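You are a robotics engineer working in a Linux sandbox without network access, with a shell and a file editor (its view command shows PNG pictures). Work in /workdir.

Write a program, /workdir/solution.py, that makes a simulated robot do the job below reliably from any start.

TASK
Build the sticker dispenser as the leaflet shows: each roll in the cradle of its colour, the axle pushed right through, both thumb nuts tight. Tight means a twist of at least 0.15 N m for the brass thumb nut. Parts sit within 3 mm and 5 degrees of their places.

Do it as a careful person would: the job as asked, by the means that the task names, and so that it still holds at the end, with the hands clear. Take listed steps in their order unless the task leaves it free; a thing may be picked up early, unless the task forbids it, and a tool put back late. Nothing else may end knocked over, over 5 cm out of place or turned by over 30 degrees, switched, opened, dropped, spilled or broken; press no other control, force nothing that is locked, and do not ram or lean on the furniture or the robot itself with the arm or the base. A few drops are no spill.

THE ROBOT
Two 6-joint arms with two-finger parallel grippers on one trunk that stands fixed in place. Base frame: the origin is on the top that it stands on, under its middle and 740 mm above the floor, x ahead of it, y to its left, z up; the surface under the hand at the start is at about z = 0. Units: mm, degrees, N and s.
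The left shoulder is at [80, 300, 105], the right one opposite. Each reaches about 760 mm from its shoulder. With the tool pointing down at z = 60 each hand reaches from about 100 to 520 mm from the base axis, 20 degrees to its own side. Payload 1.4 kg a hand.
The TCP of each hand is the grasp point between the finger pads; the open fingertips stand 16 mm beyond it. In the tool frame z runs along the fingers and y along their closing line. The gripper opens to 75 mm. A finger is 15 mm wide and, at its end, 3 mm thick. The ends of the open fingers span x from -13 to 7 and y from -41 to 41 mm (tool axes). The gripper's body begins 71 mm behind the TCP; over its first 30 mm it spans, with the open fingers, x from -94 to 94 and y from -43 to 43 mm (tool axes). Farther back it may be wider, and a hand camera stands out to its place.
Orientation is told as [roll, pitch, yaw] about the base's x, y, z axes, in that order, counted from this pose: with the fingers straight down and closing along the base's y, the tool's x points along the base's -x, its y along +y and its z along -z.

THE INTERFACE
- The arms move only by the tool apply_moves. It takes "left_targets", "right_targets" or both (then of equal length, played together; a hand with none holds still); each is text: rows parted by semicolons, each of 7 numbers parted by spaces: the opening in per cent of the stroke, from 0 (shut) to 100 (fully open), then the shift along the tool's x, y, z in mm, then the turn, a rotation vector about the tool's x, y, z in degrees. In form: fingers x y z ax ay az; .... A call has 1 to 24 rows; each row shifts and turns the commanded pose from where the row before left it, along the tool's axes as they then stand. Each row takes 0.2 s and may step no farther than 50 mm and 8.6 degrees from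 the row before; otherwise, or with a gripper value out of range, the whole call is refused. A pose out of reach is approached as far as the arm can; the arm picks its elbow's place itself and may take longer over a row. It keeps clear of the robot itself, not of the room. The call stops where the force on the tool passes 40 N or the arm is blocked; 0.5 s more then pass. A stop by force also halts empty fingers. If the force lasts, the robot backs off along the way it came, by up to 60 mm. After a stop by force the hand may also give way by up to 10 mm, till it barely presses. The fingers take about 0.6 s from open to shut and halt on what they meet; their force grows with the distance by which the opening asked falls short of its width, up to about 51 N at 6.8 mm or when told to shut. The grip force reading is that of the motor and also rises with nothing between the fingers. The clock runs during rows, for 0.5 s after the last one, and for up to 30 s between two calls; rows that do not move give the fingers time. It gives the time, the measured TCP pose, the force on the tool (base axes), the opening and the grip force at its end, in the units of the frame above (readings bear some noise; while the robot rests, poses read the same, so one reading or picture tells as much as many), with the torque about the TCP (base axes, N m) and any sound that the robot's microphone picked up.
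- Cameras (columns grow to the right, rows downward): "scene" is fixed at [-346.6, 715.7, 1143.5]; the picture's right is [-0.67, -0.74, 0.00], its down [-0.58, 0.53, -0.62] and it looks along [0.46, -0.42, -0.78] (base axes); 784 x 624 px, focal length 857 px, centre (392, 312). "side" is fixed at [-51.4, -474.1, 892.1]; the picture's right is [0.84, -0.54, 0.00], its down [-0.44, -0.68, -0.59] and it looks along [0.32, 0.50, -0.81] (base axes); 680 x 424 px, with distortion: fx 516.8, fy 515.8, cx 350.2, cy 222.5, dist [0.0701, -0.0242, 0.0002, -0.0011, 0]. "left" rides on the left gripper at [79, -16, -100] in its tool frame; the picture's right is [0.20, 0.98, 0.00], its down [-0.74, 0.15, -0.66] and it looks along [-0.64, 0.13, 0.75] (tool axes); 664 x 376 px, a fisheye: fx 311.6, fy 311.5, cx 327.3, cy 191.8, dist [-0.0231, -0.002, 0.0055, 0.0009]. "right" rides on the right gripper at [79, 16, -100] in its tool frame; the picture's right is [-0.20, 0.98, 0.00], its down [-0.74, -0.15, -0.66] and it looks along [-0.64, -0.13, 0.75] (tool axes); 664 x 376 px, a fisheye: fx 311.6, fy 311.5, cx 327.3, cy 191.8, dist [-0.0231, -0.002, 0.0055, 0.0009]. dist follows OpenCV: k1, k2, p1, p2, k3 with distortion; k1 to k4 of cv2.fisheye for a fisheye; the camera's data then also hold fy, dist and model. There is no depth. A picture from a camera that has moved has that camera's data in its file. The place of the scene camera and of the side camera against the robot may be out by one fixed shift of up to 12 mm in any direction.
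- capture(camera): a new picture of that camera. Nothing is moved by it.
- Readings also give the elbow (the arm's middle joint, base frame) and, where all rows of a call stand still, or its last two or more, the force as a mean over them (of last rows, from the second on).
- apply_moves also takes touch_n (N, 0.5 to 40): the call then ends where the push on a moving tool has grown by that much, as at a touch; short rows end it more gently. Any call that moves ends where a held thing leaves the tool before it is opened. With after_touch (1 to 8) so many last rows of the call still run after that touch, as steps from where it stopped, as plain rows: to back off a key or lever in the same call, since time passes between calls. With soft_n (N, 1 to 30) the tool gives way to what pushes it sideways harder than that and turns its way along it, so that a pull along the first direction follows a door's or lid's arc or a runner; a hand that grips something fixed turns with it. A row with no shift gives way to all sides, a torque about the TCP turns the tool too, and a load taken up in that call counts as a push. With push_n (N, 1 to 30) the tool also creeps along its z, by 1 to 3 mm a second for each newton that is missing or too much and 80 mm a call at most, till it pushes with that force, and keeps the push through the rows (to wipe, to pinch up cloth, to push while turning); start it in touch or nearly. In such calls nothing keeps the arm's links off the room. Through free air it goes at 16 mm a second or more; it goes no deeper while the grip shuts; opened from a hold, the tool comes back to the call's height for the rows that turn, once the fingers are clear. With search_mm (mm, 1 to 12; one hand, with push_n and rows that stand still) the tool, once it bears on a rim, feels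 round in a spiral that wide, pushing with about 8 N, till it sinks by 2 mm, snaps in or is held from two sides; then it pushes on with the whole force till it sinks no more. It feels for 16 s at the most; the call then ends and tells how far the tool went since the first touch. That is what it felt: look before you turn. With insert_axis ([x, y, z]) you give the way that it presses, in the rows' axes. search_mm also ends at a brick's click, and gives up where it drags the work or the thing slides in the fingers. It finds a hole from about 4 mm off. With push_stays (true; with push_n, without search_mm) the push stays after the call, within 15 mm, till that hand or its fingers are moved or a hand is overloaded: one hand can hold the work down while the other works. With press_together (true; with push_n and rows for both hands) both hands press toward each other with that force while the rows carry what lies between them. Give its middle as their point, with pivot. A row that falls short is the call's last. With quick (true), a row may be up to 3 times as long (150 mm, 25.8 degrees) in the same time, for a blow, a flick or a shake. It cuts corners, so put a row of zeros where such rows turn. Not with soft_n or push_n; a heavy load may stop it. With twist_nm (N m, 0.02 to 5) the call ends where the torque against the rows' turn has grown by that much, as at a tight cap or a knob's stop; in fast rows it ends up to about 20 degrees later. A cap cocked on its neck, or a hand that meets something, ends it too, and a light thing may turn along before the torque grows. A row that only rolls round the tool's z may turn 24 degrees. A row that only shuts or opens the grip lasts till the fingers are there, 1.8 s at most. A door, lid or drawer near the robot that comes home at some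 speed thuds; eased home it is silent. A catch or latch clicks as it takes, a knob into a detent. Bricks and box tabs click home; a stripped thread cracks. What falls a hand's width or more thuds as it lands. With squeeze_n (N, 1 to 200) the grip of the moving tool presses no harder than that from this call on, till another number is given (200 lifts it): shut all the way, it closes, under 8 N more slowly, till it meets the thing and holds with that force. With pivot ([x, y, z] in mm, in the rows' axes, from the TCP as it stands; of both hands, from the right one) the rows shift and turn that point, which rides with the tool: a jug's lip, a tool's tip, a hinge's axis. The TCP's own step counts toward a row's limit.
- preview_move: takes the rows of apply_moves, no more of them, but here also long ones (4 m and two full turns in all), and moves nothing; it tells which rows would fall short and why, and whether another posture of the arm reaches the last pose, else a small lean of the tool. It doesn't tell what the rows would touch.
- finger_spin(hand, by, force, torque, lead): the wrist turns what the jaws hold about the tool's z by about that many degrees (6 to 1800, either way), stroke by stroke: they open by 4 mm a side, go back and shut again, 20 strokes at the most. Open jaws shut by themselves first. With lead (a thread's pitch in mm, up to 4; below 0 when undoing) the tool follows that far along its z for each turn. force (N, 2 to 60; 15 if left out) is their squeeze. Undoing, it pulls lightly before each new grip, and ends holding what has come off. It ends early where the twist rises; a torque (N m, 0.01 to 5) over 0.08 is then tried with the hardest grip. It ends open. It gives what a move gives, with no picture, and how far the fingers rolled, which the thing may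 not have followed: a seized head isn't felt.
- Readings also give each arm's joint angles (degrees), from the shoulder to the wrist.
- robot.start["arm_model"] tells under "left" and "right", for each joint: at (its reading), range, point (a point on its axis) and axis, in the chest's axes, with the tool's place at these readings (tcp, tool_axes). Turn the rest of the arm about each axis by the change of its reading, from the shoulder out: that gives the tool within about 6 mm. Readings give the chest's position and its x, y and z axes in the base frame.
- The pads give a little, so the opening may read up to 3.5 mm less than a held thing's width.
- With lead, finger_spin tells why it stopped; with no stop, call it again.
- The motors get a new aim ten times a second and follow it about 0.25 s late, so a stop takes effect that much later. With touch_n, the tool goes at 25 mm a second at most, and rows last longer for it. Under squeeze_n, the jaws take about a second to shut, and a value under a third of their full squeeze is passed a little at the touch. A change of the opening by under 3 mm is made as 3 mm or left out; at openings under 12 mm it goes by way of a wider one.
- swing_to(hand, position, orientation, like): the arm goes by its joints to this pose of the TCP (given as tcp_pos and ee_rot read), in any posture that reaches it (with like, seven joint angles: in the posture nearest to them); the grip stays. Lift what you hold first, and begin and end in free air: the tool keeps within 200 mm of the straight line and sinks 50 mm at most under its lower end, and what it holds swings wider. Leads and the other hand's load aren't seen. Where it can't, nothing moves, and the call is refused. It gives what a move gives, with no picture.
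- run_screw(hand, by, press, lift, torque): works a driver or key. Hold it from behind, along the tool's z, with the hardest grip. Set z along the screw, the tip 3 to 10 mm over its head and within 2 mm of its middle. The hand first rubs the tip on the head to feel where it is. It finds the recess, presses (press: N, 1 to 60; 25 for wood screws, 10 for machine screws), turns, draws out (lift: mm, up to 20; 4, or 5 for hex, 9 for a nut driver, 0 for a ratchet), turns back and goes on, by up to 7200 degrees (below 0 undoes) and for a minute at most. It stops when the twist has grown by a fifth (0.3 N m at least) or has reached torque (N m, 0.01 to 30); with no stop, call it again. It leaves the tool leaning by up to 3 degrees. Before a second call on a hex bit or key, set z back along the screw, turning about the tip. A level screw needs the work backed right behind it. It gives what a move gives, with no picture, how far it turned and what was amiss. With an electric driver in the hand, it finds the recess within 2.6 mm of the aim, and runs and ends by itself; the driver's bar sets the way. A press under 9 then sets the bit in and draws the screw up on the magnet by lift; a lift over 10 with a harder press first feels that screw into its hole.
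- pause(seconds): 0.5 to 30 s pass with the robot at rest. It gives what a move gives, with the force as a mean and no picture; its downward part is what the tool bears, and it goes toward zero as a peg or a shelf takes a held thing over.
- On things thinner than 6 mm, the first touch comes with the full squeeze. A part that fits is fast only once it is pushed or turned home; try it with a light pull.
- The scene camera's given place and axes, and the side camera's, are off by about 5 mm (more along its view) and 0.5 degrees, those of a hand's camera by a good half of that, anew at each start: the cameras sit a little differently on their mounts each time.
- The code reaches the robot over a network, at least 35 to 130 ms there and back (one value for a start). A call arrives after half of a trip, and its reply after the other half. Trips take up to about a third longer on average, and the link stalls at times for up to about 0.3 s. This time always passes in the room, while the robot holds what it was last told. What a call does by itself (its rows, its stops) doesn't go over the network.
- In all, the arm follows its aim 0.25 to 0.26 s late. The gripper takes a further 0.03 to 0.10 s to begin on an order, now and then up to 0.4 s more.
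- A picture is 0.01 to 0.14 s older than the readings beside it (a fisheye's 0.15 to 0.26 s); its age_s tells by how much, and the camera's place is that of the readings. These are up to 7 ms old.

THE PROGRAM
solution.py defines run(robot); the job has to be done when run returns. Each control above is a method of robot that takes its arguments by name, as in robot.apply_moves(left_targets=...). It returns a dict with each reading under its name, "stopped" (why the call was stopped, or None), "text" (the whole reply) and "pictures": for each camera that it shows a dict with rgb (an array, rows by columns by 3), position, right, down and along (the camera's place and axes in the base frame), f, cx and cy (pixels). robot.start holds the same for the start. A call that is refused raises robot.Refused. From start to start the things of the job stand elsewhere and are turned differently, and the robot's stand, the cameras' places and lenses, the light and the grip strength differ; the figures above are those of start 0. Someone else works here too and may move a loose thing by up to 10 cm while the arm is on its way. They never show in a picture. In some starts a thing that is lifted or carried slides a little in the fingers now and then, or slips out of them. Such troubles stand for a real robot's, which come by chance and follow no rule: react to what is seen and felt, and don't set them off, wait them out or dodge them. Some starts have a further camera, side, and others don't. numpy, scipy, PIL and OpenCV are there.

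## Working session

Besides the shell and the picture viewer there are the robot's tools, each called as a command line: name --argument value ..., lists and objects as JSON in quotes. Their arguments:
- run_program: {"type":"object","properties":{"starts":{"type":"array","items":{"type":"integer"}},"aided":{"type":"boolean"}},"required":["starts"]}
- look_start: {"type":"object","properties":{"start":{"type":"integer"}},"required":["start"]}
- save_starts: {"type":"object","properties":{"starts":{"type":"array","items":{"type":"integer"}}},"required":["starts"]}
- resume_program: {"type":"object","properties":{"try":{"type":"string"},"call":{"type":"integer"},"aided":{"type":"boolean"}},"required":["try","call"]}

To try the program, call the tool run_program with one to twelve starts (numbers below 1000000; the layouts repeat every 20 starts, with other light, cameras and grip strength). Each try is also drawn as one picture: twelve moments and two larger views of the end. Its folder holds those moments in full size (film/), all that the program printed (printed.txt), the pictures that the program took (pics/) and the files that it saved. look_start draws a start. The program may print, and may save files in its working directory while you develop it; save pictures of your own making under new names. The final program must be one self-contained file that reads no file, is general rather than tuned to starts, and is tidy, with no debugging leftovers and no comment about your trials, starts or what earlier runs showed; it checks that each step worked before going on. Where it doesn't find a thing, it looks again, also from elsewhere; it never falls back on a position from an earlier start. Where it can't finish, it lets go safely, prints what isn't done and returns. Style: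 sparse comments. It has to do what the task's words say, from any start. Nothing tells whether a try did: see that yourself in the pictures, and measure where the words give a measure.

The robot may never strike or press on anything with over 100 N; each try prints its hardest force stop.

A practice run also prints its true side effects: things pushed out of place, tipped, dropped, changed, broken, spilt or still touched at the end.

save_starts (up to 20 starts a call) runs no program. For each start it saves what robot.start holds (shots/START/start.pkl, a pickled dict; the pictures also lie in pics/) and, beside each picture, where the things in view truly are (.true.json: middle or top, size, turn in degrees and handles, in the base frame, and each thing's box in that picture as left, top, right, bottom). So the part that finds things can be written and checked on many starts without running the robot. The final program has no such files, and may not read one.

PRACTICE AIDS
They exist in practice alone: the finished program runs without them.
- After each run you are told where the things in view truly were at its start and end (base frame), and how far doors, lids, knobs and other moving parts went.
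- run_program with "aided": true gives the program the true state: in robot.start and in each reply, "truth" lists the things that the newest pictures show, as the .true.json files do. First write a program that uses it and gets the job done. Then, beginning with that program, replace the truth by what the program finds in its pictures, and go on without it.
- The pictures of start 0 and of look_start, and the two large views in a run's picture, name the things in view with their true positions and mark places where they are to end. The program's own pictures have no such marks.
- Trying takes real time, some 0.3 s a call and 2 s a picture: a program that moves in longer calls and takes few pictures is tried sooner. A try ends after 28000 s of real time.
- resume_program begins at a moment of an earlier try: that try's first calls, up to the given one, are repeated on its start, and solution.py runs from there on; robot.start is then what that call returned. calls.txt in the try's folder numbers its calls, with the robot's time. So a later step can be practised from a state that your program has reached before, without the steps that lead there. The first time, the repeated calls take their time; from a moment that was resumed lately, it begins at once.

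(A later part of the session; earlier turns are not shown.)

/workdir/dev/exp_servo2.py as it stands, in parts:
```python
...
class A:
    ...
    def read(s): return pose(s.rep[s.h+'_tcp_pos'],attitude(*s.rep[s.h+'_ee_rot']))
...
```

```bash
cd /workdir && cat src/d_models.py src/e_belief.py | cut -c1-135
```

```text
# ---------------------------------------------------------------- shapes
# Places are in the kit's frame: origin under the middle of the cradles, y along the axle, z up from the table.

BOARD_TOP, SLOT_FLOOR, WEDGE_TOP, AXLE_LEVEL, SHOULDER_TOP, STUD_TOP = 12.0, 22.0, 37.0, 57.5, 37.8, 51.8
BOARD_X, BOARD_Y, BASE_X, BASE_Y = (-139.5, 178.5), (-439.5, 439.5), (-75.6, 49.5), (-129.6, 129.6)
SLOTS = 33.0 * np.arange(-3, 4)
CRADLES = dict(zip(('orange', 'red', 'blue', 'green', 'yellow', 'purple'), 33.0 * (np.arange(6) - 2.5)))
STUDS = np.array([(-62.0, -114.0), (-62.0, 114.0)])
RACK = [np.array([60.0, 176.0 + 39 * k, 36.0]) for k in range(7)]
AXLE_REST, BAR_REST = (130.0, 0.0, 27.5), (-80.0, 295.0, 26.6)
PEGS = [(-100.0, -260.0), (-100.0, -340.0)]
CHOCKS = list(itertools.product((-15.0, 95.0), (-215.0, -300.0, -385.0)))
KNUCKLE = -10.4


def on_base(place, within=0.0):
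    return BASE_X[0] - within < place[0] < BASE_X[1] + within and abs(place[1]) < BASE_Y[1] + within


def mirrored(outline, middle=0.0):
    return [[(middle + s * x, z) for x, z in outline] for s in (1, -1)]


def build_base():
    """The base's lower edges are left out, since its shadow blurs them."""
    base = Shape().solid(box(BASE_X, BASE_Y, (BOARD_TOP, 21.6)), DARK, 2).solid(box((-46, 46), (-113, 113), (19, 29.6)))
    base.rows = [row for row in base.rows if base.corners[list(row[:2]), 2].max() > BOARD_TOP]
    for y in CRADLES.values():
        for outline in mirrored([(9.8, 29.85), (25.9, 30.1), (25.9, 36.9), (19.4, 36.8)]):
            base.solid(prism(outline, (y - 11, y + 11)), VIVID, 2)
    for x, y in STUDS:
        base.solid(lathe((x, y, 0), Z, [(21.6, 7), (SHOULDER_TOP, 7)], 24), PLAIN, 1.5, True)
        base.solid(lathe((x, y, 0), Z, [(SHOULDER_TOP - 1, 3), (49.6, 3), (STUD_TOP, 2)], 16), PLAIN, 1)
    return base.done()


def build_board():
    board = Shape().solid(box(BOARD_X, BOARD_Y, (BOARD_TOP - 0.3, BOARD_TOP)), PLAIN, 6, hides=False)
    for x, y in CHOCKS:
        for outline in mirrored([(10, 12), (25.5, 12), (25.5, 19.3), (19.4, 18.5)], x):
            board.solid(prism(outline, (y - 10.8, y + 10.8)), VIVID, 3)
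    for x in (35, 85):
        board.solid(box((x - 4.8, x + 4.8), (162, 424), (BOARD_TOP, 22)), VIVID, 3)
    for y in (-60, 80):
        for outline in mirrored([(0, 12), (16, 12), (16, 29.2), (5.3, 29.2), (0, 22)], 130):
            board.solid(prism(outline, (y - 4.85, y + 4.85)), VIVID, 2)
    for y in (220, 370):
        board.solid(box((-99.6, -60.4), (y - 4.5, y + 4.5), (BOARD_TOP, 24.2)), VIVID, 2)
    return board.done()


def build_surroundings():
    """The table and the board, both a little low so that fingers may skim them; pegs, leaflet, tray, wall and shelves."""
    room = Shape().solid(box((-900, 900), (-1200, 1200), (-50, -3))).solid(box(BOARD_X, BOARD_Y, (-3, BOARD_TOP - 3)))
    for x, y in PEGS:
        room.solid(lathe((x, y, 0), Z, [(BOARD_TOP - 3, 2.3), (20, 2.3)], 8))
    room.solid(prism([(183, 0), (235, 290), (330, 290), (330, 0)], (-225, 225)))
    room.solid(box((-900, 900), (-790, -655), (0, 1200))).solid(box((400, 900), (-690, 700), (0, 1200)))
    return room.solid(box((-185, 200), (-680, -463), (0, 62))).done()


def build_plate():
    outline = sum(mirrored([(38, -24), (40, -20.6), (40, -8.3), (16, 24)]), [])
    plate = Shape().solid(prism(outline, (-1.5, 1.5)), PLAIN, 2, True)
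    for s in (1, -1):
        plate.rim(ring((0, 1.5 * s, 11.5), Y, 4.9, 16), s * Y, PLAIN)
        for x, z, facing in ((16, 24, (0.45, 0, 0.9)), (40, -8.3, (0.95, 0, 0.3))):
            plate.rim(np.linspace((s * x, -0.7, z), (s * x, 0.7, z), 6), np.multiply(facing, (s, 1, 1)), PLAIN)
    return plate.done()


def build_roll():
    roll = Shape().solid(lathe((0, 0, 0), Y, [(-11, 27.85), (11, 27.85)], 48), PLAIN, 3, True)
    for s in (1, -1):
        roll.rim(ring((0, 11 * s, 0), Y, 12.7, 20), s * Y, PLAIN)
        roll.paint(lathe((0, 11 * s, 0), Y, [(0, 17), (0, 24)], 16), s * Y)
    return roll.paint(ring((0, 0, 0), Y, 27.85), ring((0, 0, 0), Y, 1)).done()


def build_axle():
    axle = Shape().solid(lathe((0, 0, 0), Y, [(-103, 3.85), (116.5, 3.85), (123, 1.6)], 16), PLAIN, 2)
    axle.solid(lathe((0, 0, 0), Y, [(-122.3, 9.8), (-101.6, 9.8)], 32), VIVID, 1.5)
    for y in (-118, -112, -106):
        axle.paint(ring((0, y, 0), Y, 9.8, 20), ring((0, 0, 0), Y, 1, 20))
    return axle.done()


def build_bar():
    bar = Shape().solid(box((-10, 10), (-126, 126), (-2.3, 2.3)), PLAIN, 2.5, True)
    for y, s in itertools.product((-114, 114), (1, -1)):
        bar.rim(ring((0, y, 2.3 * s), Z, 3.55, 20), s * Z, PLAIN)
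    for side in (10 * X, -10 * X, 2.3 * Z, -2.3 * Z):
        bar.paint(side + np.outer(range(-105, 106, 15), Y), side)
    return bar.done()


def build_nut():
    nut = Shape().solid(lathe((0, 0, 0), Z, [(-6, 11), (6, 11)], 40), PLAIN, 1.5, True)
    for s in (1, -1):
        nut.rim(ring((0, 0, 6 * s), Z, 3, 12), s * Z, PLAIN)
        nut.paint(lathe((0, 0, 6 * s), Z, [(0, 6), (0, 9)], 12), s * Z)
    return nut.paint(ring((0, 0, 0), Z, 11, 24), ring((0, 0, 0), Z, 1, 24)).done()


def build_finger(way, near):
    """A finger whose pad lies in y = 0; the one on the camera's side has a thicker root."""
    tip = [(6.2, 0, 15.3), (-4.6, 0, 15.3), (6.2, 2.9, 15.3), (-4.6, 2, 15.3), (-18.5, 0.3, 1.4)]
    middle = [(6, 0.6, KNUCKLE), (-27.5, 0.6, KNUCKLE), (6, 7.5, KNUCKLE), (-27.5, 5, KNUCKLE)]
    root = [(8.9, 3.8, -56), (-69, 3.8, -56), (8.9, 26.2, -62) if near else (8.9, 21.6, -53.4), (-69, 15, -56)]
    finger = Shape().solid(np.array(tip + middle) * [1, way, 1], DARK, 1)
    finger.solid(np.array(middle + root) * [1, way, 1], DARK, 1.5)
    return finger.solid(box((-60, 10), (2 * way, 24 * way), (-75, -60 if near else -55))).done()


BASE, BOARD, ROOM = build_base(), build_board(), build_surroundings()
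SLAB = Shape().solid(box(BOARD_X, BOARD_Y, (-50, BOARD_TOP))).done()
PALM = Shape().solid(box((-94, 10), (-46, 46), (-101, -68))).solid(lathe((-44, 0, 0), Z, [(-190, 36), (-101, 36)], 10)).done()
HEEL = np.array([(x, y, z) for x, z in ((-50, -33), (-60, -41), (-70, -46), (-81, -50), (-92, -52.5), (-92, -64))
                 for y in (1, 9, 17)])
CAMERA_BODY = Shape().solid(prism([(0, -101), (0, -125), (80, -135), (104, -108), (88, -86), (55, -90)], (-40, 40))).done()
PLATE, ROLL, AXLE, BAR, NUT = build_plate(), build_roll(), build_axle(), build_bar(), build_nut()


# ---------------------------------------------------------------- where the hands truly are

class Belief:
    """A Kalman filter that turns joint readings into true tool poses in the kit's frame.

    Its state is the kit's shift and turn and, for each arm, joint offsets, sag under load,
    the seat of the foot, the seat of the tool and the play left in each joint.
    """
    OFFSET, SAG, SEAT, TOOL, PLAY = slice(0, 6), slice(6, 10), slice(10, 16), slice(16, 22), slice(22, 28)
    SPREAD = np.array([1.5, 1.5, 2, 2.5, 2.5, 2.5, 0.1, 0.2, 0.4, 0.4, 5, 5, 3, 0.6, 0.6, 0.3,
                       1.2, 1.2, 1.5, 0.25, 0.25, 0.1, 0.17, 0.07, 0.07, 0.1, 0.14, 0.1])
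    PICTURE_NOISE = np.diag(np.array([0.2, 0.2, 0.3, 0.06, 0.06, 0.06]) ** 2)

    def __init__(self):
        self.kit = pose((305, 55, 0))
        self.index = {'left': 3 + np.arange(28), 'right': 31 + np.arange(28)}
        self.x = np.zeros(59)
        self.P = np.diag(np.r_[25, 25, 3, self.SPREAD, self.SPREAD] ** 2)

    @staticmethod
    def loads(q):
        """Rough gravity torques on the four middle joints (N m)."""
        a = np.radians(q)
        upper, fore, hand = a[..., 1], a[..., 1] + a[..., 2] - 0.24, a[..., 1:4].sum(-1)
        x, y = 0.5 * np.cos(a[..., 5]), -0.5 * np.sin(a[..., 5])
        y, z = y * np.cos(a[..., 4]) + 0.55 * np.sin(a[..., 4]), 1 + 0.55 * np.cos(a[..., 4]) - y * np.sin(a[..., 4])
        wrist = x * np.cos(hand) + z * np.sin(hand)
        elbow = wrist + 4.7 * (np.sin(fore) - 1)
        return np.stack([elbow + 7.8 * np.sin(upper), elbow, wrist, y * np.cos(hand)], -1)

    def base(self, x=None):
        """The robot's base frame, seen from the kit."""
        x = self.x if x is None else x
        return inv(self.kit @ pose((x[0], x[1], 0), turn(Z * x[2])))

    def _errors(self, side, q, x):
        own = x[self.index[side]]
        bend = np.zeros(np.shape(q)) + own[self.OFFSET] + own[self.PLAY]
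        bend[..., 1:5] += own[self.SAG] * self.loads(q)
        return self.base(x) @ pose(FOOT[side]) @ nudge(own[self.SEAT]) @ pose(-FOOT[side]), bend, nudge(own[self.TOOL])

    def frames(self, side, q, x=None):
        stand, bend, tool = self._errors(side, q, self.x if x is None else x)
        frames = stand @ chain(side, q + bend)
        frames[-1] = frames[-1] @ tool
        return frames

    def readings(self, side, T):
        """The joint readings at which the tool truly stands at T, and the degrees to spare."""
        stand, _, tool = self._errors(side, np.zeros(6), self.x)
        true = joints(side, inv(stand) @ T @ inv(tool))
        q = true - self._errors(side, true, self.x)[1]
        return q, spare(q)

    def drift(self, side, travel):
        play = self.index[side][self.PLAY]
        kept = np.exp(-travel / np.array([0.5, 4, 4, 4, 3, 3]))
        self.x[play] *= kept
        self.P[play] *= kept[:, None]
        self.P[:, play] *= kept
        self.P[play, play] += self.SPREAD[self.PLAY] ** 2 * (1 - kept ** 2)

    def loosen(self, side, share):
        self.P[self.index[side], self.index[side]] += share * self.SPREAD ** 2

    def unsettle(self, step):
        self.P[:3, :3] += np.diag(step[[0, 1, 5]] ** 2 + (0.5, 0.5, 0.05))

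    def doubt(self, side, q):
        """How the tool's pose, in its own axes, hangs on the state, and its covariance."""
        back = inv(self.frames(side, q)[-1])
        C = np.zeros((6, len(self.x)))
        for k in (0, 1, 2, *self.index[side]):
            x = self.x.copy()
            x[k] += 0.01
            C[:, k] = gap(np.eye(4), back @ self.frames(side, q, x)[-1]) / 0.01
        return C, C @ self.P @ C.T + self.PICTURE_NOISE

    def learn(self, side, q, T, spread):
        C, before = self.doubt(side, q)
        gain = self.P @ C.T @ np.linalg.inv(before)
        start = self.x
        for _ in range(2):
            error = gap(np.eye(4), inv(self.frames(side, q)[-1]) @ T)
            self.x = start + gain @ (error + C @ (self.x - start))
        self.P = self.P - gain @ (before - spread) @ gain.T
```

```bash
cd /workdir && python - <<'E'
import ast,re,builtins,collections,symtable
src=open('solution.py').read(); t=ast.parse(src)
words=collections.Counter(re.findall(r'[A-Za-z_]\w*',src))
defs=set()
for n in ast.walk(t):
    if isinstance(n,(ast.FunctionDef,ast.ClassDef)): defs.add(n.name)
    elif isinstance(n,ast.Name) and isinstance(n.ctx,ast.Store): defs.add(n.id)
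    elif isinstance(n,ast.Attribute) and isinstance(n.ctx,ast.Store): defs.add(n.attr)
    elif isinstance(n,ast.arg): defs.add(n.arg)
print('used once:',[d for d in defs if words[d]==1])
top=symtable.symtable(src,'s','exec'); g={s.get_name() for s in top.get_symbols() if s.is_assigned() or s.is_imported() or s.is_namespace()}
def walk(tb):
    for s in tb.get_symbols():
        if s.is_global() and s.get_name() not in g and not hasattr(builtins,s.get_name()): print('undefined',tb.get_name(),s.get_name())
    for c in tb.get_children(): walk(c)
walk(top)
for f in ast.walk(t):
    if isinstance(f,ast.FunctionDef):
        loads={n.id for n in ast.walk(f) if isinstance(n,ast.Name) and isinstance(n.ctx,ast.Load)}
        st={n.id for n in ast.walk(f) if isinstance(n,ast.Name) and isinstance(n.ctx,ast.Store)}|{a.arg for a in f.args.args}
        u=st-loads-{'_','self'}
        if u: print('unused in',f.name,u)
E
md5sum solution.py
```

```text
used once: ['run']
913edb96c32d86ba52ee15c89bfe4a14  solution.py
```

```bash
cd /workdir; md5sum solution.py; wc -l solution.py; ls runs | tail -5
```

```text
913edb96c32d86ba52ee15c89bfe4a14  solution.py
2211 solution.py
041_start173
041_start175
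041_start176
041_start183
041_start200
```

run_program --starts '[300,301,302,303,304,305,306,307,308,309,310,311]'

```text
start 300: the program ran to its end; ended at 1684 s after 974 calls; force stops 0; side effects: none; picture: runs/042_start300/film.png
truly, at the start (base frame, mm): divider plate middle [340.0, 490.0, 36.0], turned 0.0 degrees; divider plate middle [340.0, 451.0, 36.0], turned 0.0 degrees; divider plate middle [340.0, 412.0, 36.0], turned 0.0 degrees; divider plate middle [340.0, 373.0, 36.0], turned 0.0 degrees; divider plate middle [340.0, 334.0, 36.0], turned 0.0 degrees; divider plate middle [340.0, 295.0, 36.0], turned 0.0 degrees; divider plate middle [340.0, 256.0, 36.0], turned 0.0 degrees; purple sticker roll middle [425.0, -251.0, 40.0], turned 125.0 degrees; yellow sticker roll middle [265.0, -135.0, 40.0], turned -90.0 degrees; green sticker roll middle [404.0, -335.0, 40.0], turned -107.0 degrees; blue sticker roll middle [373.0, -80.0, 40.0], turned -58.0 degrees; red sticker roll middle [215.0, -297.0, 40.0], turned 93.0 degrees; orange sticker roll middle [203.0, -204.0, 40.0], turned 23.0 degrees; steel axle middle [410.0, 80.0, 28.0], turned -90.0 degrees; peel bar middle [200.0, 375.0, 27.0], turned -90.0 degrees; brass thumb nut middle [147.0, -176.0, 18.0], turned -84.0 degrees
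truly, at the end (base frame, mm): divider plate middle [281.0, 179.0, 46.0], turned 0.0 degrees; divider plate middle [280.0, 146.0, 46.0], turned 0.0 degrees; divider plate middle [280.0, 113.0, 46.0], turned 0.0 degrees; divider plate middle [280.0, 80.0, 46.0], turned 0.0 degrees; divider plate middle [279.0, 47.0, 46.0], turned 0.0 degrees; divider plate middle [279.0, 14.0, 46.0], turned 0.0 degrees; divider plate middle [279.0, -19.0, 46.0], turned 0.0 degrees; purple sticker roll middle [280.0, 163.0, 58.0], turned -90.0 degrees; yellow sticker roll middle [280.0, 129.0, 58.0], turned -90.0 degrees; green sticker roll middle [280.0, 97.0, 58.0], turned -90.0 degrees; blue sticker roll middle [280.0, 64.0, 58.0], turned 89.0 degrees; red sticker roll middle [279.0, 32.0, 58.0], turned 90.0 degrees; orange sticker roll middle [280.0, 0.0, 58.0], turned 90.0 degrees; steel axle middle [280.0, 80.0, 57.0], turned -90.0 degrees; peel bar middle [217.0, 81.0, 40.0], turned 90.0 degrees; brass thumb nut middle [218.0, 194.0, 49.0], turned 135.0 degrees
Trying again: the thumb nut 2 slid down its stud, so it has to be turned over.
The dispenser is built.

start 301: the program ran to its end; ended at 1585 s after 860 calls; force stops 0; side effects: none; picture: runs/042_start301/film.png
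truly, at the start (base frame, mm): divider plate middle [390.0, 490.0, 36.0], turned 0.0 degrees; divider plate middle [390.0, 451.0, 36.0], turned 0.0 degrees; divider plate middle [390.0, 412.0, 36.0], turned 0.0 degrees; divider plate middle [390.0, 373.0, 36.0], turned 0.0 degrees; divider plate middle [390.0, 334.0, 36.0], turned 0.0 degrees; divider plate middle [390.0, 295.0, 36.0], turned 0.0 degrees; divider plate middle [390.0, 256.0, 36.0], turned 0.0 degrees; purple sticker roll middle [482.0, -213.0, 40.0], turned -4.0 degrees; yellow sticker roll middle [315.0, -135.0, 40.0], turned -90.0 degrees; green sticker roll middle [474.0, -317.0, 40.0], turned -177.0 degrees; blue sticker roll middle [366.0, -76.0, 40.0], turned 85.0 degrees; red sticker roll middle [315.0, -305.0, 40.0], turned -90.0 degrees; orange sticker roll middle [322.0, -250.0, 40.0], turned -122.0 degrees; steel axle middle [460.0, 80.0, 28.0], turned -90.0 degrees; peel bar middle [250.0, 375.0, 27.0], turned -90.0 degrees; brass thumb nut middle [230.0, -180.0, 18.0], turned -90.0 degrees
truly, at the end (base frame, mm): divider plate middle [331.0, 179.0, 46.0], turned 0.0 degrees; divider plate middle [330.0, 146.0, 46.0], turned 0.0 degrees; divider plate middle [330.0, 113.0, 46.0], turned 0.0 degrees; divider plate middle [330.0, 81.0, 46.0], turned 0.0 degrees; divider plate middle [329.0, 47.0, 46.0], turned 0.0 degrees; divider plate middle [329.0, 14.0, 46.0], turned 0.0 degrees; divider plate middle [329.0, -19.0, 46.0], turned 0.0 degrees; purple sticker roll middle [331.0, 163.0, 58.0], turned 90.0 degrees; yellow sticker roll middle [330.0, 131.0, 58.0], turned -90.0 degrees; green sticker roll middle [330.0, 97.0, 58.0], turned -92.0 degrees; blue sticker roll middle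 [330.0, 65.0, 58.0], turned 90.0 degrees; red sticker roll middle [329.0, 30.0, 58.0], turned -90.0 degrees; orange sticker roll middle [329.0, -2.0, 58.0], turned -90.0 degrees; steel axle middle [329.0, 80.0, 57.0], turned -90.0 degrees; peel bar middle [267.0, 81.0, 40.0], turned 90.0 degrees; brass thumb nut middle [268.0, 195.0, 49.0], turned 113.0 degrees
The dispenser is built.

start 302: the program ran to its end; ended at 1668 s after 947 calls; force stops 0; side effects: none; picture: runs/042_start302/film.png
truly, at the start (base frame, mm): divider plate middle [390.0, 440.0, 36.0], turned 0.0 degrees; divider plate middle [390.0, 401.0, 36.0], turned 0.0 degrees; divider plate middle [390.0, 362.0, 36.0], turned 0.0 degrees; divider plate middle [390.0, 323.0, 36.0], turned 0.0 degrees; divider plate middle [390.0, 284.0, 36.0], turned 0.0 degrees; divider plate middle [390.0, 245.0, 36.0], turned 0.0 degrees; divider plate middle [390.0, 206.0, 36.0], turned 0.0 degrees; purple sticker roll middle [412.0, -309.0, 40.0], turned 112.0 degrees; yellow sticker roll middle [332.0, -156.0, 40.0], turned -176.0 degrees; green sticker roll middle [425.0, -355.0, 40.0], turned -90.0 degrees; blue sticker roll middle [380.0, -171.0, 40.0], turned 178.0 degrees; red sticker roll middle [352.0, -401.0, 40.0], turned 64.0 degrees; orange sticker roll middle [347.0, -295.0, 40.0], turned -25.0 degrees; steel axle middle [460.0, 30.0, 28.0], turned -90.0 degrees; peel bar middle [250.0, 325.0, 27.0], turned -90.0 degrees; brass thumb nut middle [230.0, -230.0, 18.0], turned -90.0 degrees
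truly, at the end (base frame, mm): divider plate middle [331.0, 129.0, 46.0], turned 0.0 degrees; divider plate middle [330.0, 96.0, 46.0], turned 0.0 degrees; divider plate middle [330.0, 63.0, 46.0], turned 0.0 degrees; divider plate middle [329.0, 30.0, 46.0], turned 0.0 degrees; divider plate middle [329.0, -3.0, 46.0], turned 0.0 degrees; divider plate middle [329.0, -36.0, 46.0], turned 0.0 degrees; divider plate middle [329.0, -69.0, 46.0], turned 0.0 degrees; purple sticker roll middle [329.0, 114.0, 58.0], turned -91.0 degrees; yellow sticker roll middle [330.0, 80.0, 58.0], turned 89.0 degrees; green sticker roll middle [329.0, 47.0, 58.0], turned -90.0 degrees; blue sticker roll middle [329.0, 14.0, 58.0], turned -90.0 degrees; red sticker roll middle [330.0, -19.0, 58.0], turned 91.0 degrees; orange sticker roll middle [329.0, -52.0, 58.0], turned 91.0 degrees; steel axle middle [330.0, 30.0, 57.0], turned -90.0 degrees; peel bar middle [267.0, 31.0, 40.0], turned 90.0 degrees; brass thumb nut middle [268.0, 145.0, 49.0], turned -59.0 degrees
Trying again: the axle slipped out.
The dispenser is built.

start 303: the program ran to its end; ended at 1519 s after 847 calls; force stops 0; side effects: none; picture: runs/042_start303/film.png
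truly, at the start (base frame, mm): divider plate middle [340.0, 490.0, 36.0], turned 0.0 degrees; divider plate middle [340.0, 451.0, 36.0], turned 0.0 degrees; divider plate middle [340.0, 412.0, 36.0], turned 0.0 degrees; divider plate middle [340.0, 373.0, 36.0], turned 0.0 degrees; divider plate middle [340.0, 334.0, 36.0], turned 0.0 degrees; divider plate middle [340.0, 295.0, 36.0], turned 0.0 degrees; divider plate middle [340.0, 256.0, 36.0], turned 0.0 degrees; purple sticker roll middle [388.0, -273.0, 40.0], turned -4.0 degrees; yellow sticker roll middle [260.0, -101.0, 40.0], turned 8.0 degrees; green sticker roll middle [398.0, -336.0, 40.0], turned 113.0 degrees; blue sticker roll middle [413.0, -122.0, 40.0], turned -153.0 degrees; red sticker roll middle [308.0, -319.0, 40.0], turned -7.0 degrees; orange sticker roll middle [265.0, -220.0, 40.0], turned -90.0 degrees; steel axle middle [410.0, 80.0, 28.0], turned -90.0 degrees; peel bar middle [200.0, 375.0, 27.0], turned -90.0 degrees; brass thumb nut middle [129.0, -175.0, 11.0], turned -118.0 degrees
truly, at the end (base frame, mm): divider plate middle [280.0, 179.0, 46.0], turned 0.0 degrees; divider plate middle [280.0, 147.0, 46.0], turned 0.0 degrees; divider plate middle [280.0, 114.0, 46.0], turned 0.0 degrees; divider plate middle [280.0, 80.0, 46.0], turned 0.0 degrees; divider plate middle [280.0, 47.0, 46.0], turned 0.0 degrees; divider plate middle [280.0, 14.0, 46.0], turned 0.0 degrees; divider plate middle [280.0, -19.0, 46.0], turned 0.0 degrees; purple sticker roll middle [280.0, 165.0, 58.0], turned 90.0 degrees; yellow sticker roll middle [281.0, 131.0, 58.0], turned -90.0 degrees; green sticker roll middle [280.0, 97.0, 58.0], turned -90.0 degrees; blue sticker roll middle [281.0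, 65.0, 58.0], turned -91.0 degrees; red sticker roll middle [279.0, 31.0, 58.0], turned 90.0 degrees; orange sticker roll middle [279.0, -1.0, 58.0], turned -90.0 degrees; steel axle middle [280.0, 80.0, 57.0], turned -90.0 degrees; peel bar middle [217.0, 81.0, 40.0], turned 90.0 degrees; brass thumb nut middle [218.0, -33.0, 49.0], turned -3.0 degrees
The dispenser is built.

start 304: the program ran to its end; ended at 1570 s after 906 calls; force stops 0; side effects: none; picture: runs/042_start304/film.png
truly, at the start (base frame, mm): divider plate middle [390.0, 540.0, 36.0], turned 0.0 degrees; divider plate middle [390.0, 501.0, 36.0], turned 0.0 degrees; divider plate middle [390.0, 462.0, 36.0], turned 0.0 degrees; divider plate middle [390.0, 423.0, 36.0], turned 0.0 degrees; divider plate middle [390.0, 384.0, 36.0], turned 0.0 degrees; divider plate middle [390.0, 345.0, 36.0], turned 0.0 degrees; divider plate middle [390.0, 306.0, 36.0], turned 0.0 degrees; purple sticker roll middle [474.0, -168.0, 40.0], turned -89.0 degrees; yellow sticker roll middle [315.0, -85.0, 40.0], turned -90.0 degrees; green sticker roll middle [435.0, -288.0, 40.0], turned 98.0 degrees; blue sticker roll middle [412.0, -48.0, 40.0], turned 115.0 degrees; red sticker roll middle [356.0, -264.0, 40.0], turned -167.0 degrees; orange sticker roll middle [315.0, -170.0, 40.0], turned -90.0 degrees; steel axle middle [460.0, 130.0, 28.0], turned -90.0 degrees; peel bar middle [250.0, 425.0, 27.0], turned -90.0 degrees; brass thumb nut middle [176.0, -127.0, 6.0], turned 29.0 degrees
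truly, at the end (base frame, mm): divider plate middle [330.0, 229.0, 46.0], turned 0.0 degrees; divider plate middle [330.0, 196.0, 46.0], turned 0.0 degrees; divider plate middle [330.0, 163.0, 46.0], turned 0.0 degrees; divider plate middle [330.0, 130.0, 46.0], turned 0.0 degrees; divider plate middle [330.0, 97.0, 46.0], turned 0.0 degrees; divider plate middle [329.0, 64.0, 46.0], turned 0.0 degrees; divider plate middle [330.0, 31.0, 46.0], turned 0.0 degrees; purple sticker roll middle [329.0, 213.0, 58.0], turned -90.0 degrees; yellow sticker roll middle [330.0, 180.0, 58.0], turned -90.0 degrees; green sticker roll middle [330.0, 148.0, 58.0], turned -90.0 degrees; blue sticker roll middle [330.0, 115.0, 58.0], turned 90.0 degrees; red sticker roll middle [330.0, 82.0, 58.0], turned -90.0 degrees; orange sticker roll middle [330.0, 48.0, 58.0], turned -90.0 degrees; steel axle middle [329.0, 130.0, 57.0], turned -90.0 degrees; peel bar middle [268.0, 130.0, 40.0], turned 90.0 degrees; brass thumb nut middle [268.0, 16.0, 49.0], turned 92.0 degrees
The dispenser is built.

start 305: the program ran to its end; ended at 1572 s after 862 calls; force stops 0; side effects: none; picture: runs/042_start305/film.png
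truly, at the start (base frame, mm): divider plate middle [390.0, 540.0, 36.0], turned 0.0 degrees; divider plate middle [390.0, 501.0, 36.0], turned 0.0 degrees; divider plate middle [390.0, 462.0, 36.0], turned 0.0 degrees; divider plate middle [390.0, 423.0, 36.0], turned 0.0 degrees; divider plate middle [390.0, 384.0, 36.0], turned 0.0 degrees; divider plate middle [390.0, 345.0, 36.0], turned 0.0 degrees; divider plate middle [390.0, 306.0, 36.0], turned 0.0 degrees; purple sticker roll middle [431.0, -205.0, 40.0], turned 71.0 degrees; yellow sticker roll middle [315.0, -85.0, 40.0], turned -90.0 degrees; green sticker roll middle [391.0, -293.0, 40.0], turned 123.0 degrees; blue sticker roll middle [437.0, -56.0, 40.0], turned -24.0 degrees; red sticker roll middle [270.0, -284.0, 40.0], turned -17.0 degrees; orange sticker roll middle [325.0, -225.0, 40.0], turned -1.0 degrees; steel axle middle [460.0, 130.0, 28.0], turned -90.0 degrees; peel bar middle [250.0, 425.0, 27.0], turned -90.0 degrees; brass thumb nut middle [230.0, -130.0, 18.0], turned -90.0 degrees
truly, at the end (base frame, mm): divider plate middle [330.0, 229.0, 46.0], turned 0.0 degrees; divider plate middle [330.0, 196.0, 46.0], turned 0.0 degrees; divider plate middle [330.0, 163.0, 46.0], turned 0.0 degrees; divider plate middle [330.0, 130.0, 46.0], turned 0.0 degrees; divider plate middle [330.0, 97.0, 46.0], turned 0.0 degrees; divider plate middle [330.0, 64.0, 46.0], turned 0.0 degrees; divider plate middle [330.0, 32.0, 46.0], turned 0.0 degrees; purple sticker roll middle [331.0, 212.0, 58.0], turned 90.0 degrees; yellow sticker roll middle [329.0, 180.0, 58.0], turned -90.0 degrees; green sticker roll middle [331.0, 148.0, 58.0], turned -90.0 degrees; blue sticker roll middle [329.0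, 115.0, 58.0], turned -91.0 degrees; red sticker roll middle [329.0, 81.0, 58.0], turned 90.0 degrees; orange sticker roll middle [329.0, 49.0, 58.0], turned 90.0 degrees; steel axle middle [330.0, 131.0, 57.0], turned -90.0 degrees; peel bar middle [267.0, 131.0, 40.0], turned 90.0 degrees; brass thumb nut middle [268.0, 17.0, 49.0], turned -60.0 degrees
The dispenser is built.

start 306: the program ran to its end; ended at 1469 s after 816 calls; force stops 0; side effects: none; picture: runs/042_start306/film.png
truly, at the start (base frame, mm): divider plate middle [390.0, 390.0, 36.0], turned 0.0 degrees; divider plate middle [390.0, 351.0, 36.0], turned 0.0 degrees; divider plate middle [390.0, 312.0, 36.0], turned 0.0 degrees; divider plate middle [390.0, 273.0, 36.0], turned 0.0 degrees; divider plate middle [390.0, 234.0, 36.0], turned 0.0 degrees; divider plate middle [390.0, 195.0, 36.0], turned 0.0 degrees; divider plate middle [390.0, 156.0, 36.0], turned 0.0 degrees; purple sticker roll middle [461.0, -348.0, 40.0], turned 33.0 degrees; yellow sticker roll middle [315.0, -235.0, 40.0], turned -90.0 degrees; green sticker roll middle [437.0, -435.0, 40.0], turned -146.0 degrees; blue sticker roll middle [481.0, -231.0, 40.0], turned 104.0 degrees; red sticker roll middle [311.0, -435.0, 40.0], turned -138.0 degrees; orange sticker roll middle [296.0, -365.0, 40.0], turned 80.0 degrees; steel axle middle [460.0, -20.0, 28.0], turned -90.0 degrees; peel bar middle [250.0, 275.0, 27.0], turned -90.0 degrees; brass thumb nut middle [246.0, -281.0, 18.0], turned 36.0 degrees
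truly, at the end (base frame, mm): divider plate middle [329.0, 79.0, 46.0], turned -1.0 degrees; divider plate middle [329.0, 46.0, 46.0], turned -1.0 degrees; divider plate middle [329.0, 13.0, 46.0], turned -1.0 degrees; divider plate middle [329.0, -20.0, 46.0], turned -1.0 degrees; divider plate middle [328.0, -53.0, 46.0], turned -1.0 degrees; divider plate middle [327.0, -86.0, 46.0], turned -1.0 degrees; divider plate middle [327.0, -119.0, 46.0], turned -1.0 degrees; purple sticker roll middle [329.0, 64.0, 58.0], turned 89.0 degrees; yellow sticker roll middle [329.0, 31.0, 58.0], turned -91.0 degrees; green sticker roll middle [330.0, -2.0, 58.0], turned -91.0 degrees; blue sticker roll middle [328.0, -37.0, 58.0], turned -90.0 degrees; red sticker roll middle [328.0, -69.0, 58.0], turned -90.0 degrees; orange sticker roll middle [328.0, -103.0, 58.0], turned -90.0 degrees; steel axle middle [329.0, -21.0, 57.0], turned -91.0 degrees; peel bar middle [267.0, -20.0, 40.0], turned -91.0 degrees; brass thumb nut middle [268.0, 95.0, 49.0], turned 87.0 degrees
Trying again: the thumb nut 2 is not tight on the bar.
The dispenser is built.

start 307: the program ran to its end; ended at 1455 s after 819 calls; force stops 0; side effects: none; picture: runs/042_start307/film.png
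truly, at the start (base frame, mm): divider plate middle [390.0, 440.0, 36.0], turned 0.0 degrees; divider plate middle [390.0, 401.0, 36.0], turned 0.0 degrees; divider plate middle [390.0, 362.0, 36.0], turned 0.0 degrees; divider plate middle [390.0, 323.0, 36.0], turned 0.0 degrees; divider plate middle [390.0, 284.0, 36.0], turned 0.0 degrees; divider plate middle [390.0, 245.0, 36.0], turned 0.0 degrees; divider plate middle [390.0, 206.0, 36.0], turned 0.0 degrees; purple sticker roll middle [461.0, -246.0, 40.0], turned 71.0 degrees; yellow sticker roll middle [313.0, -163.0, 40.0], turned -2.0 degrees; green sticker roll middle [403.0, -382.0, 40.0], turned 101.0 degrees; blue sticker roll middle [475.0, -155.0, 40.0], turned 79.0 degrees; red sticker roll middle [312.0, -380.0, 40.0], turned 47.0 degrees; orange sticker roll middle [271.0, -300.0, 40.0], turned -29.0 degrees; steel axle middle [460.0, 30.0, 28.0], turned -90.0 degrees; peel bar middle [250.0, 325.0, 27.0], turned -90.0 degrees; brass thumb nut middle [230.0, -230.0, 18.0], turned -90.0 degrees
truly, at the end (base frame, mm): divider plate middle [330.0, 129.0, 46.0], turned 0.0 degrees; divider plate middle [329.0, 96.0, 46.0], turned 0.0 degrees; divider plate middle [329.0, 63.0, 46.0], turned 0.0 degrees; divider plate middle [329.0, 30.0, 46.0], turned 0.0 degrees; divider plate middle [329.0, -3.0, 46.0], turned -1.0 degrees; divider plate middle [329.0, -36.0, 46.0], turned 0.0 degrees; divider plate middle [329.0, -69.0, 46.0], turned 0.0 degrees; purple sticker roll middle [330.0, 113.0, 58.0], turned 90.0 degrees; yellow sticker roll middle [330.0, 81.0, 58.0], turned 90.0 degrees; green sticker roll middle [329.0, 46.0, 58.0], turned -90.0 degrees; blue sticker roll middle [330.0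, 14.0, 58.0], turned 90.0 degrees; red sticker roll middle [329.0, -19.0, 58.0], turned 90.0 degrees; orange sticker roll middle [329.0, -53.0, 58.0], turned 90.0 degrees; steel axle middle [329.0, 30.0, 57.0], turned -90.0 degrees; peel bar middle [267.0, 31.0, 40.0], turned 90.0 degrees; brass thumb nut middle [268.0, 145.0, 49.0], turned -29.0 degrees
Trying again: the axle slipped out.
The dispenser is built.

start 308: the program ran to its end; ended at 1613 s after 924 calls; force stops 0; side effects: none; picture: runs/042_start308/film.png
truly, at the start (base frame, mm): divider plate middle [390.0, 590.0, 36.0], turned 0.0 degrees; divider plate middle [390.0, 551.0, 36.0], turned 0.0 degrees; divider plate middle [390.0, 512.0, 36.0], turned 0.0 degrees; divider plate middle [390.0, 473.0, 36.0], turned 0.0 degrees; divider plate middle [390.0, 434.0, 36.0], turned 0.0 degrees; divider plate middle [390.0, 395.0, 36.0], turned 0.0 degrees; divider plate middle [390.0, 356.0, 36.0], turned 0.0 degrees; purple sticker roll middle [464.0, -102.0, 40.0], turned 63.0 degrees; yellow sticker roll middle [353.0, -20.0, 40.0], turned -173.0 degrees; green sticker roll middle [447.0, -167.0, 40.0], turned 57.0 degrees; blue sticker roll middle [481.0, 2.0, 40.0], turned -101.0 degrees; red sticker roll middle [315.0, -205.0, 40.0], turned -90.0 degrees; orange sticker roll middle [315.0, -120.0, 40.0], turned -90.0 degrees; steel axle middle [460.0, 180.0, 28.0], turned -90.0 degrees; peel bar middle [250.0, 475.0, 27.0], turned -90.0 degrees; brass thumb nut middle [230.0, -80.0, 18.0], turned -90.0 degrees
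truly, at the end (base frame, mm): divider plate middle [329.0, 280.0, 46.0], turned 0.0 degrees; divider plate middle [329.0, 247.0, 46.0], turned 0.0 degrees; divider plate middle [329.0, 214.0, 46.0], turned 0.0 degrees; divider plate middle [329.0, 181.0, 46.0], turned 0.0 degrees; divider plate middle [329.0, 148.0, 46.0], turned 0.0 degrees; divider plate middle [329.0, 115.0, 46.0], turned 0.0 degrees; divider plate middle [329.0, 82.0, 46.0], turned 0.0 degrees; purple sticker roll middle [330.0, 263.0, 58.0], turned 90.0 degrees; yellow sticker roll middle [330.0, 230.0, 58.0], turned -90.0 degrees; green sticker roll middle [329.0, 198.0, 58.0], turned -90.0 degrees; blue sticker roll middle [331.0, 164.0, 58.0], turned -90.0 degrees; red sticker roll middle [331.0, 133.0, 58.0], turned -90.0 degrees; orange sticker roll middle [329.0, 100.0, 58.0], turned -90.0 degrees; steel axle middle [329.0, 180.0, 57.0], turned -90.0 degrees; peel bar middle [267.0, 181.0, 40.0], turned 90.0 degrees; brass thumb nut middle [268.0, 67.0, 49.0], turned -101.0 degrees
The dispenser is built.

start 309: the program ran to its end; ended at 1663 s after 892 calls; force stops 0; side effects: none; picture: runs/042_start309/film.png
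truly, at the start (base frame, mm): divider plate middle [390.0, 440.0, 36.0], turned 0.0 degrees; divider plate middle [390.0, 401.0, 36.0], turned 0.0 degrees; divider plate middle [390.0, 362.0, 36.0], turned 0.0 degrees; divider plate middle [390.0, 323.0, 36.0], turned 0.0 degrees; divider plate middle [390.0, 284.0, 36.0], turned 0.0 degrees; divider plate middle [390.0, 245.0, 36.0], turned 0.0 degrees; divider plate middle [390.0, 206.0, 36.0], turned 0.0 degrees; purple sticker roll middle [552.0, -290.0, 28.0], turned 73.0 degrees; yellow sticker roll middle [314.0, -145.0, 40.0], turned 119.0 degrees; green sticker roll middle [398.0, -386.0, 40.0], turned -101.0 degrees; blue sticker roll middle [480.0, -182.0, 40.0], turned 23.0 degrees; red sticker roll middle [352.0, -328.0, 40.0], turned -79.0 degrees; orange sticker roll middle [315.0, -270.0, 40.0], turned -90.0 degrees; steel axle middle [460.0, 30.0, 28.0], turned -90.0 degrees; peel bar middle [250.0, 325.0, 27.0], turned -90.0 degrees; brass thumb nut middle [230.0, -230.0, 18.0], turned -90.0 degrees
truly, at the end (base frame, mm): divider plate middle [330.0, 129.0, 46.0], turned 0.0 degrees; divider plate middle [330.0, 96.0, 46.0], turned 0.0 degrees; divider plate middle [329.0, 63.0, 46.0], turned 0.0 degrees; divider plate middle [329.0, 30.0, 46.0], turned 0.0 degrees; divider plate middle [329.0, -3.0, 46.0], turned 0.0 degrees; divider plate middle [329.0, -36.0, 46.0], turned 0.0 degrees; divider plate middle [328.0, -69.0, 46.0], turned 0.0 degrees; purple sticker roll middle [330.0, 114.0, 58.0], turned 90.0 degrees; yellow sticker roll middle [330.0, 81.0, 58.0], turned 90.0 degrees; green sticker roll middle [329.0, 48.0, 58.0], turned 90.0 degrees; blue sticker roll middle [329.0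, 15.0, 58.0], turned 90.0 degrees; red sticker roll middle [329.0, -19.0, 58.0], turned 90.0 degrees; orange sticker roll middle [329.0, -52.0, 58.0], turned -89.0 degrees; steel axle middle [329.0, 30.0, 57.0], turned -91.0 degrees; peel bar middle [268.0, 31.0, 40.0], turned 90.0 degrees; brass thumb nut middle [268.0, 144.0, 49.0], turned 16.0 degrees
The dispenser is built.

start 310: the program ran to its end; ended at 1928 s after 1057 calls; force stops 0; side effects: none; picture: runs/042_start310/film.png
truly, at the start (base frame, mm): divider plate middle [390.0, 440.0, 36.0], turned 0.0 degrees; divider plate middle [390.0, 401.0, 36.0], turned 0.0 degrees; divider plate middle [390.0, 362.0, 36.0], turned 0.0 degrees; divider plate middle [390.0, 323.0, 36.0], turned 0.0 degrees; divider plate middle [390.0, 284.0, 36.0], turned 0.0 degrees; divider plate middle [390.0, 245.0, 36.0], turned 0.0 degrees; divider plate middle [390.0, 206.0, 36.0], turned 0.0 degrees; purple sticker roll middle [398.0, -313.0, 40.0], turned -72.0 degrees; yellow sticker roll middle [301.0, -148.0, 40.0], turned -79.0 degrees; green sticker roll middle [479.0, -334.0, 40.0], turned 60.0 degrees; blue sticker roll middle [442.0, -160.0, 40.0], turned 93.0 degrees; red sticker roll middle [332.0, -389.0, 40.0], turned 14.0 degrees; orange sticker roll middle [315.0, -270.0, 40.0], turned -90.0 degrees; steel axle middle [460.0, 30.0, 28.0], turned -90.0 degrees; peel bar middle [250.0, 325.0, 27.0], turned -90.0 degrees; brass thumb nut middle [230.0, -230.0, 18.0], turned -90.0 degrees
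truly, at the end (base frame, mm): divider plate middle [331.0, 129.0, 46.0], turned -1.0 degrees; divider plate middle [330.0, 96.0, 46.0], turned 0.0 degrees; divider plate middle [330.0, 63.0, 46.0], turned 0.0 degrees; divider plate middle [330.0, 30.0, 46.0], turned 0.0 degrees; divider plate middle [329.0, -3.0, 46.0], turned -1.0 degrees; divider plate middle [329.0, -36.0, 46.0], turned 0.0 degrees; divider plate middle [328.0, -69.0, 46.0], turned -1.0 degrees; purple sticker roll middle [330.0, 115.0, 58.0], turned 89.0 degrees; yellow sticker roll middle [329.0, 80.0, 58.0], turned -90.0 degrees; green sticker roll middle [329.0, 48.0, 58.0], turned 90.0 degrees; blue sticker roll middle [329.0, 14.0, 58.0], turned 90.0 degrees; red sticker roll middle [330.0, -19.0, 58.0], turned 90.0 degrees; orange sticker roll middle [329.0, -53.0, 58.0], turned -90.0 degrees; steel axle middle [330.0, 30.0, 57.0], turned -91.0 degrees; peel bar middle [267.0, 32.0, 40.0], turned 90.0 degrees; brass thumb nut middle [267.0, -83.0, 49.0], turned -66.0 degrees
The dispenser is built.

start 311: the program ran to its end; ended at 1635 s after 893 calls; force stops 0; side effects: none; picture: runs/042_start311/film.png
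truly, at the start (base frame, mm): divider plate middle [390.0, 440.0, 36.0], turned 0.0 degrees; divider plate middle [390.0, 401.0, 36.0], turned 0.0 degrees; divider plate middle [390.0, 362.0, 36.0], turned 0.0 degrees; divider plate middle [390.0, 323.0, 36.0], turned 0.0 degrees; divider plate middle [390.0, 284.0, 36.0], turned 0.0 degrees; divider plate middle [390.0, 245.0, 36.0], turned 0.0 degrees; divider plate middle [390.0, 206.0, 36.0], turned 0.0 degrees; purple sticker roll middle [425.0, -270.0, 40.0], turned -90.0 degrees; yellow sticker roll middle [315.0, -185.0, 40.0], turned -90.0 degrees; green sticker roll middle [483.0, -330.0, 40.0], turned -39.0 degrees; blue sticker roll middle [407.0, -142.0, 40.0], turned -9.0 degrees; red sticker roll middle [343.0, -380.0, 40.0], turned -52.0 degrees; orange sticker roll middle [361.0, -298.0, 40.0], turned 163.0 degrees; steel axle middle [460.0, 30.0, 28.0], turned -90.0 degrees; peel bar middle [250.0, 325.0, 27.0], turned -90.0 degrees; brass thumb nut middle [230.0, -230.0, 18.0], turned -90.0 degrees
truly, at the end (base frame, mm): divider plate middle [330.0, 130.0, 46.0], turned 0.0 degrees; divider plate middle [330.0, 96.0, 46.0], turned 0.0 degrees; divider plate middle [329.0, 63.0, 46.0], turned 0.0 degrees; divider plate middle [329.0, 30.0, 46.0], turned 0.0 degrees; divider plate middle [329.0, -3.0, 46.0], turned 0.0 degrees; divider plate middle [329.0, -36.0, 46.0], turned 0.0 degrees; divider plate middle [328.0, -69.0, 46.0], turned 0.0 degrees; purple sticker roll middle [330.0, 113.0, 58.0], turned 91.0 degrees; yellow sticker roll middle [330.0, 81.0, 58.0], turned -90.0 degrees; green sticker roll middle [330.0, 47.0, 58.0], turned 90.0 degrees; blue sticker roll middle [330.0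, 15.0, 58.0], turned 90.0 degrees; red sticker roll middle [330.0, -20.0, 58.0], turned 89.0 degrees; orange sticker roll middle [329.0, -52.0, 58.0], turned -90.0 degrees; steel axle middle [329.0, 31.0, 57.0], turned -91.0 degrees; peel bar middle [267.0, 32.0, 40.0], turned 90.0 degrees; brass thumb nut middle [268.0, 145.0, 49.0], turned -86.0 degrees
The dispenser is built.
```

```bash
cd /workdir; for d in runs/042_start*; do echo $d; cat $d/printed.txt | head -10; done
```

```text
runs/042_start300
Trying again: the thumb nut 2 slid down its stud, so it has to be turned over.
The dispenser is built.
runs/042_start301
The dispenser is built.
runs/042_start302
Trying again: the axle slipped out.
The dispenser is built.
runs/042_start303
The dispenser is built.
runs/042_start304
The dispenser is built.
runs/042_start305
The dispenser is built.
runs/042_start306
Trying again: the thumb nut 2 is not tight on the bar.
The dispenser is built.
runs/042_start307
Trying again: the axle slipped out.
The dispenser is built.
runs/042_start308
The dispenser is built.
runs/042_start309
The dispenser is built.
runs/042_start310
The dispenser is built.
runs/042_start311
The dispenser is built.
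```

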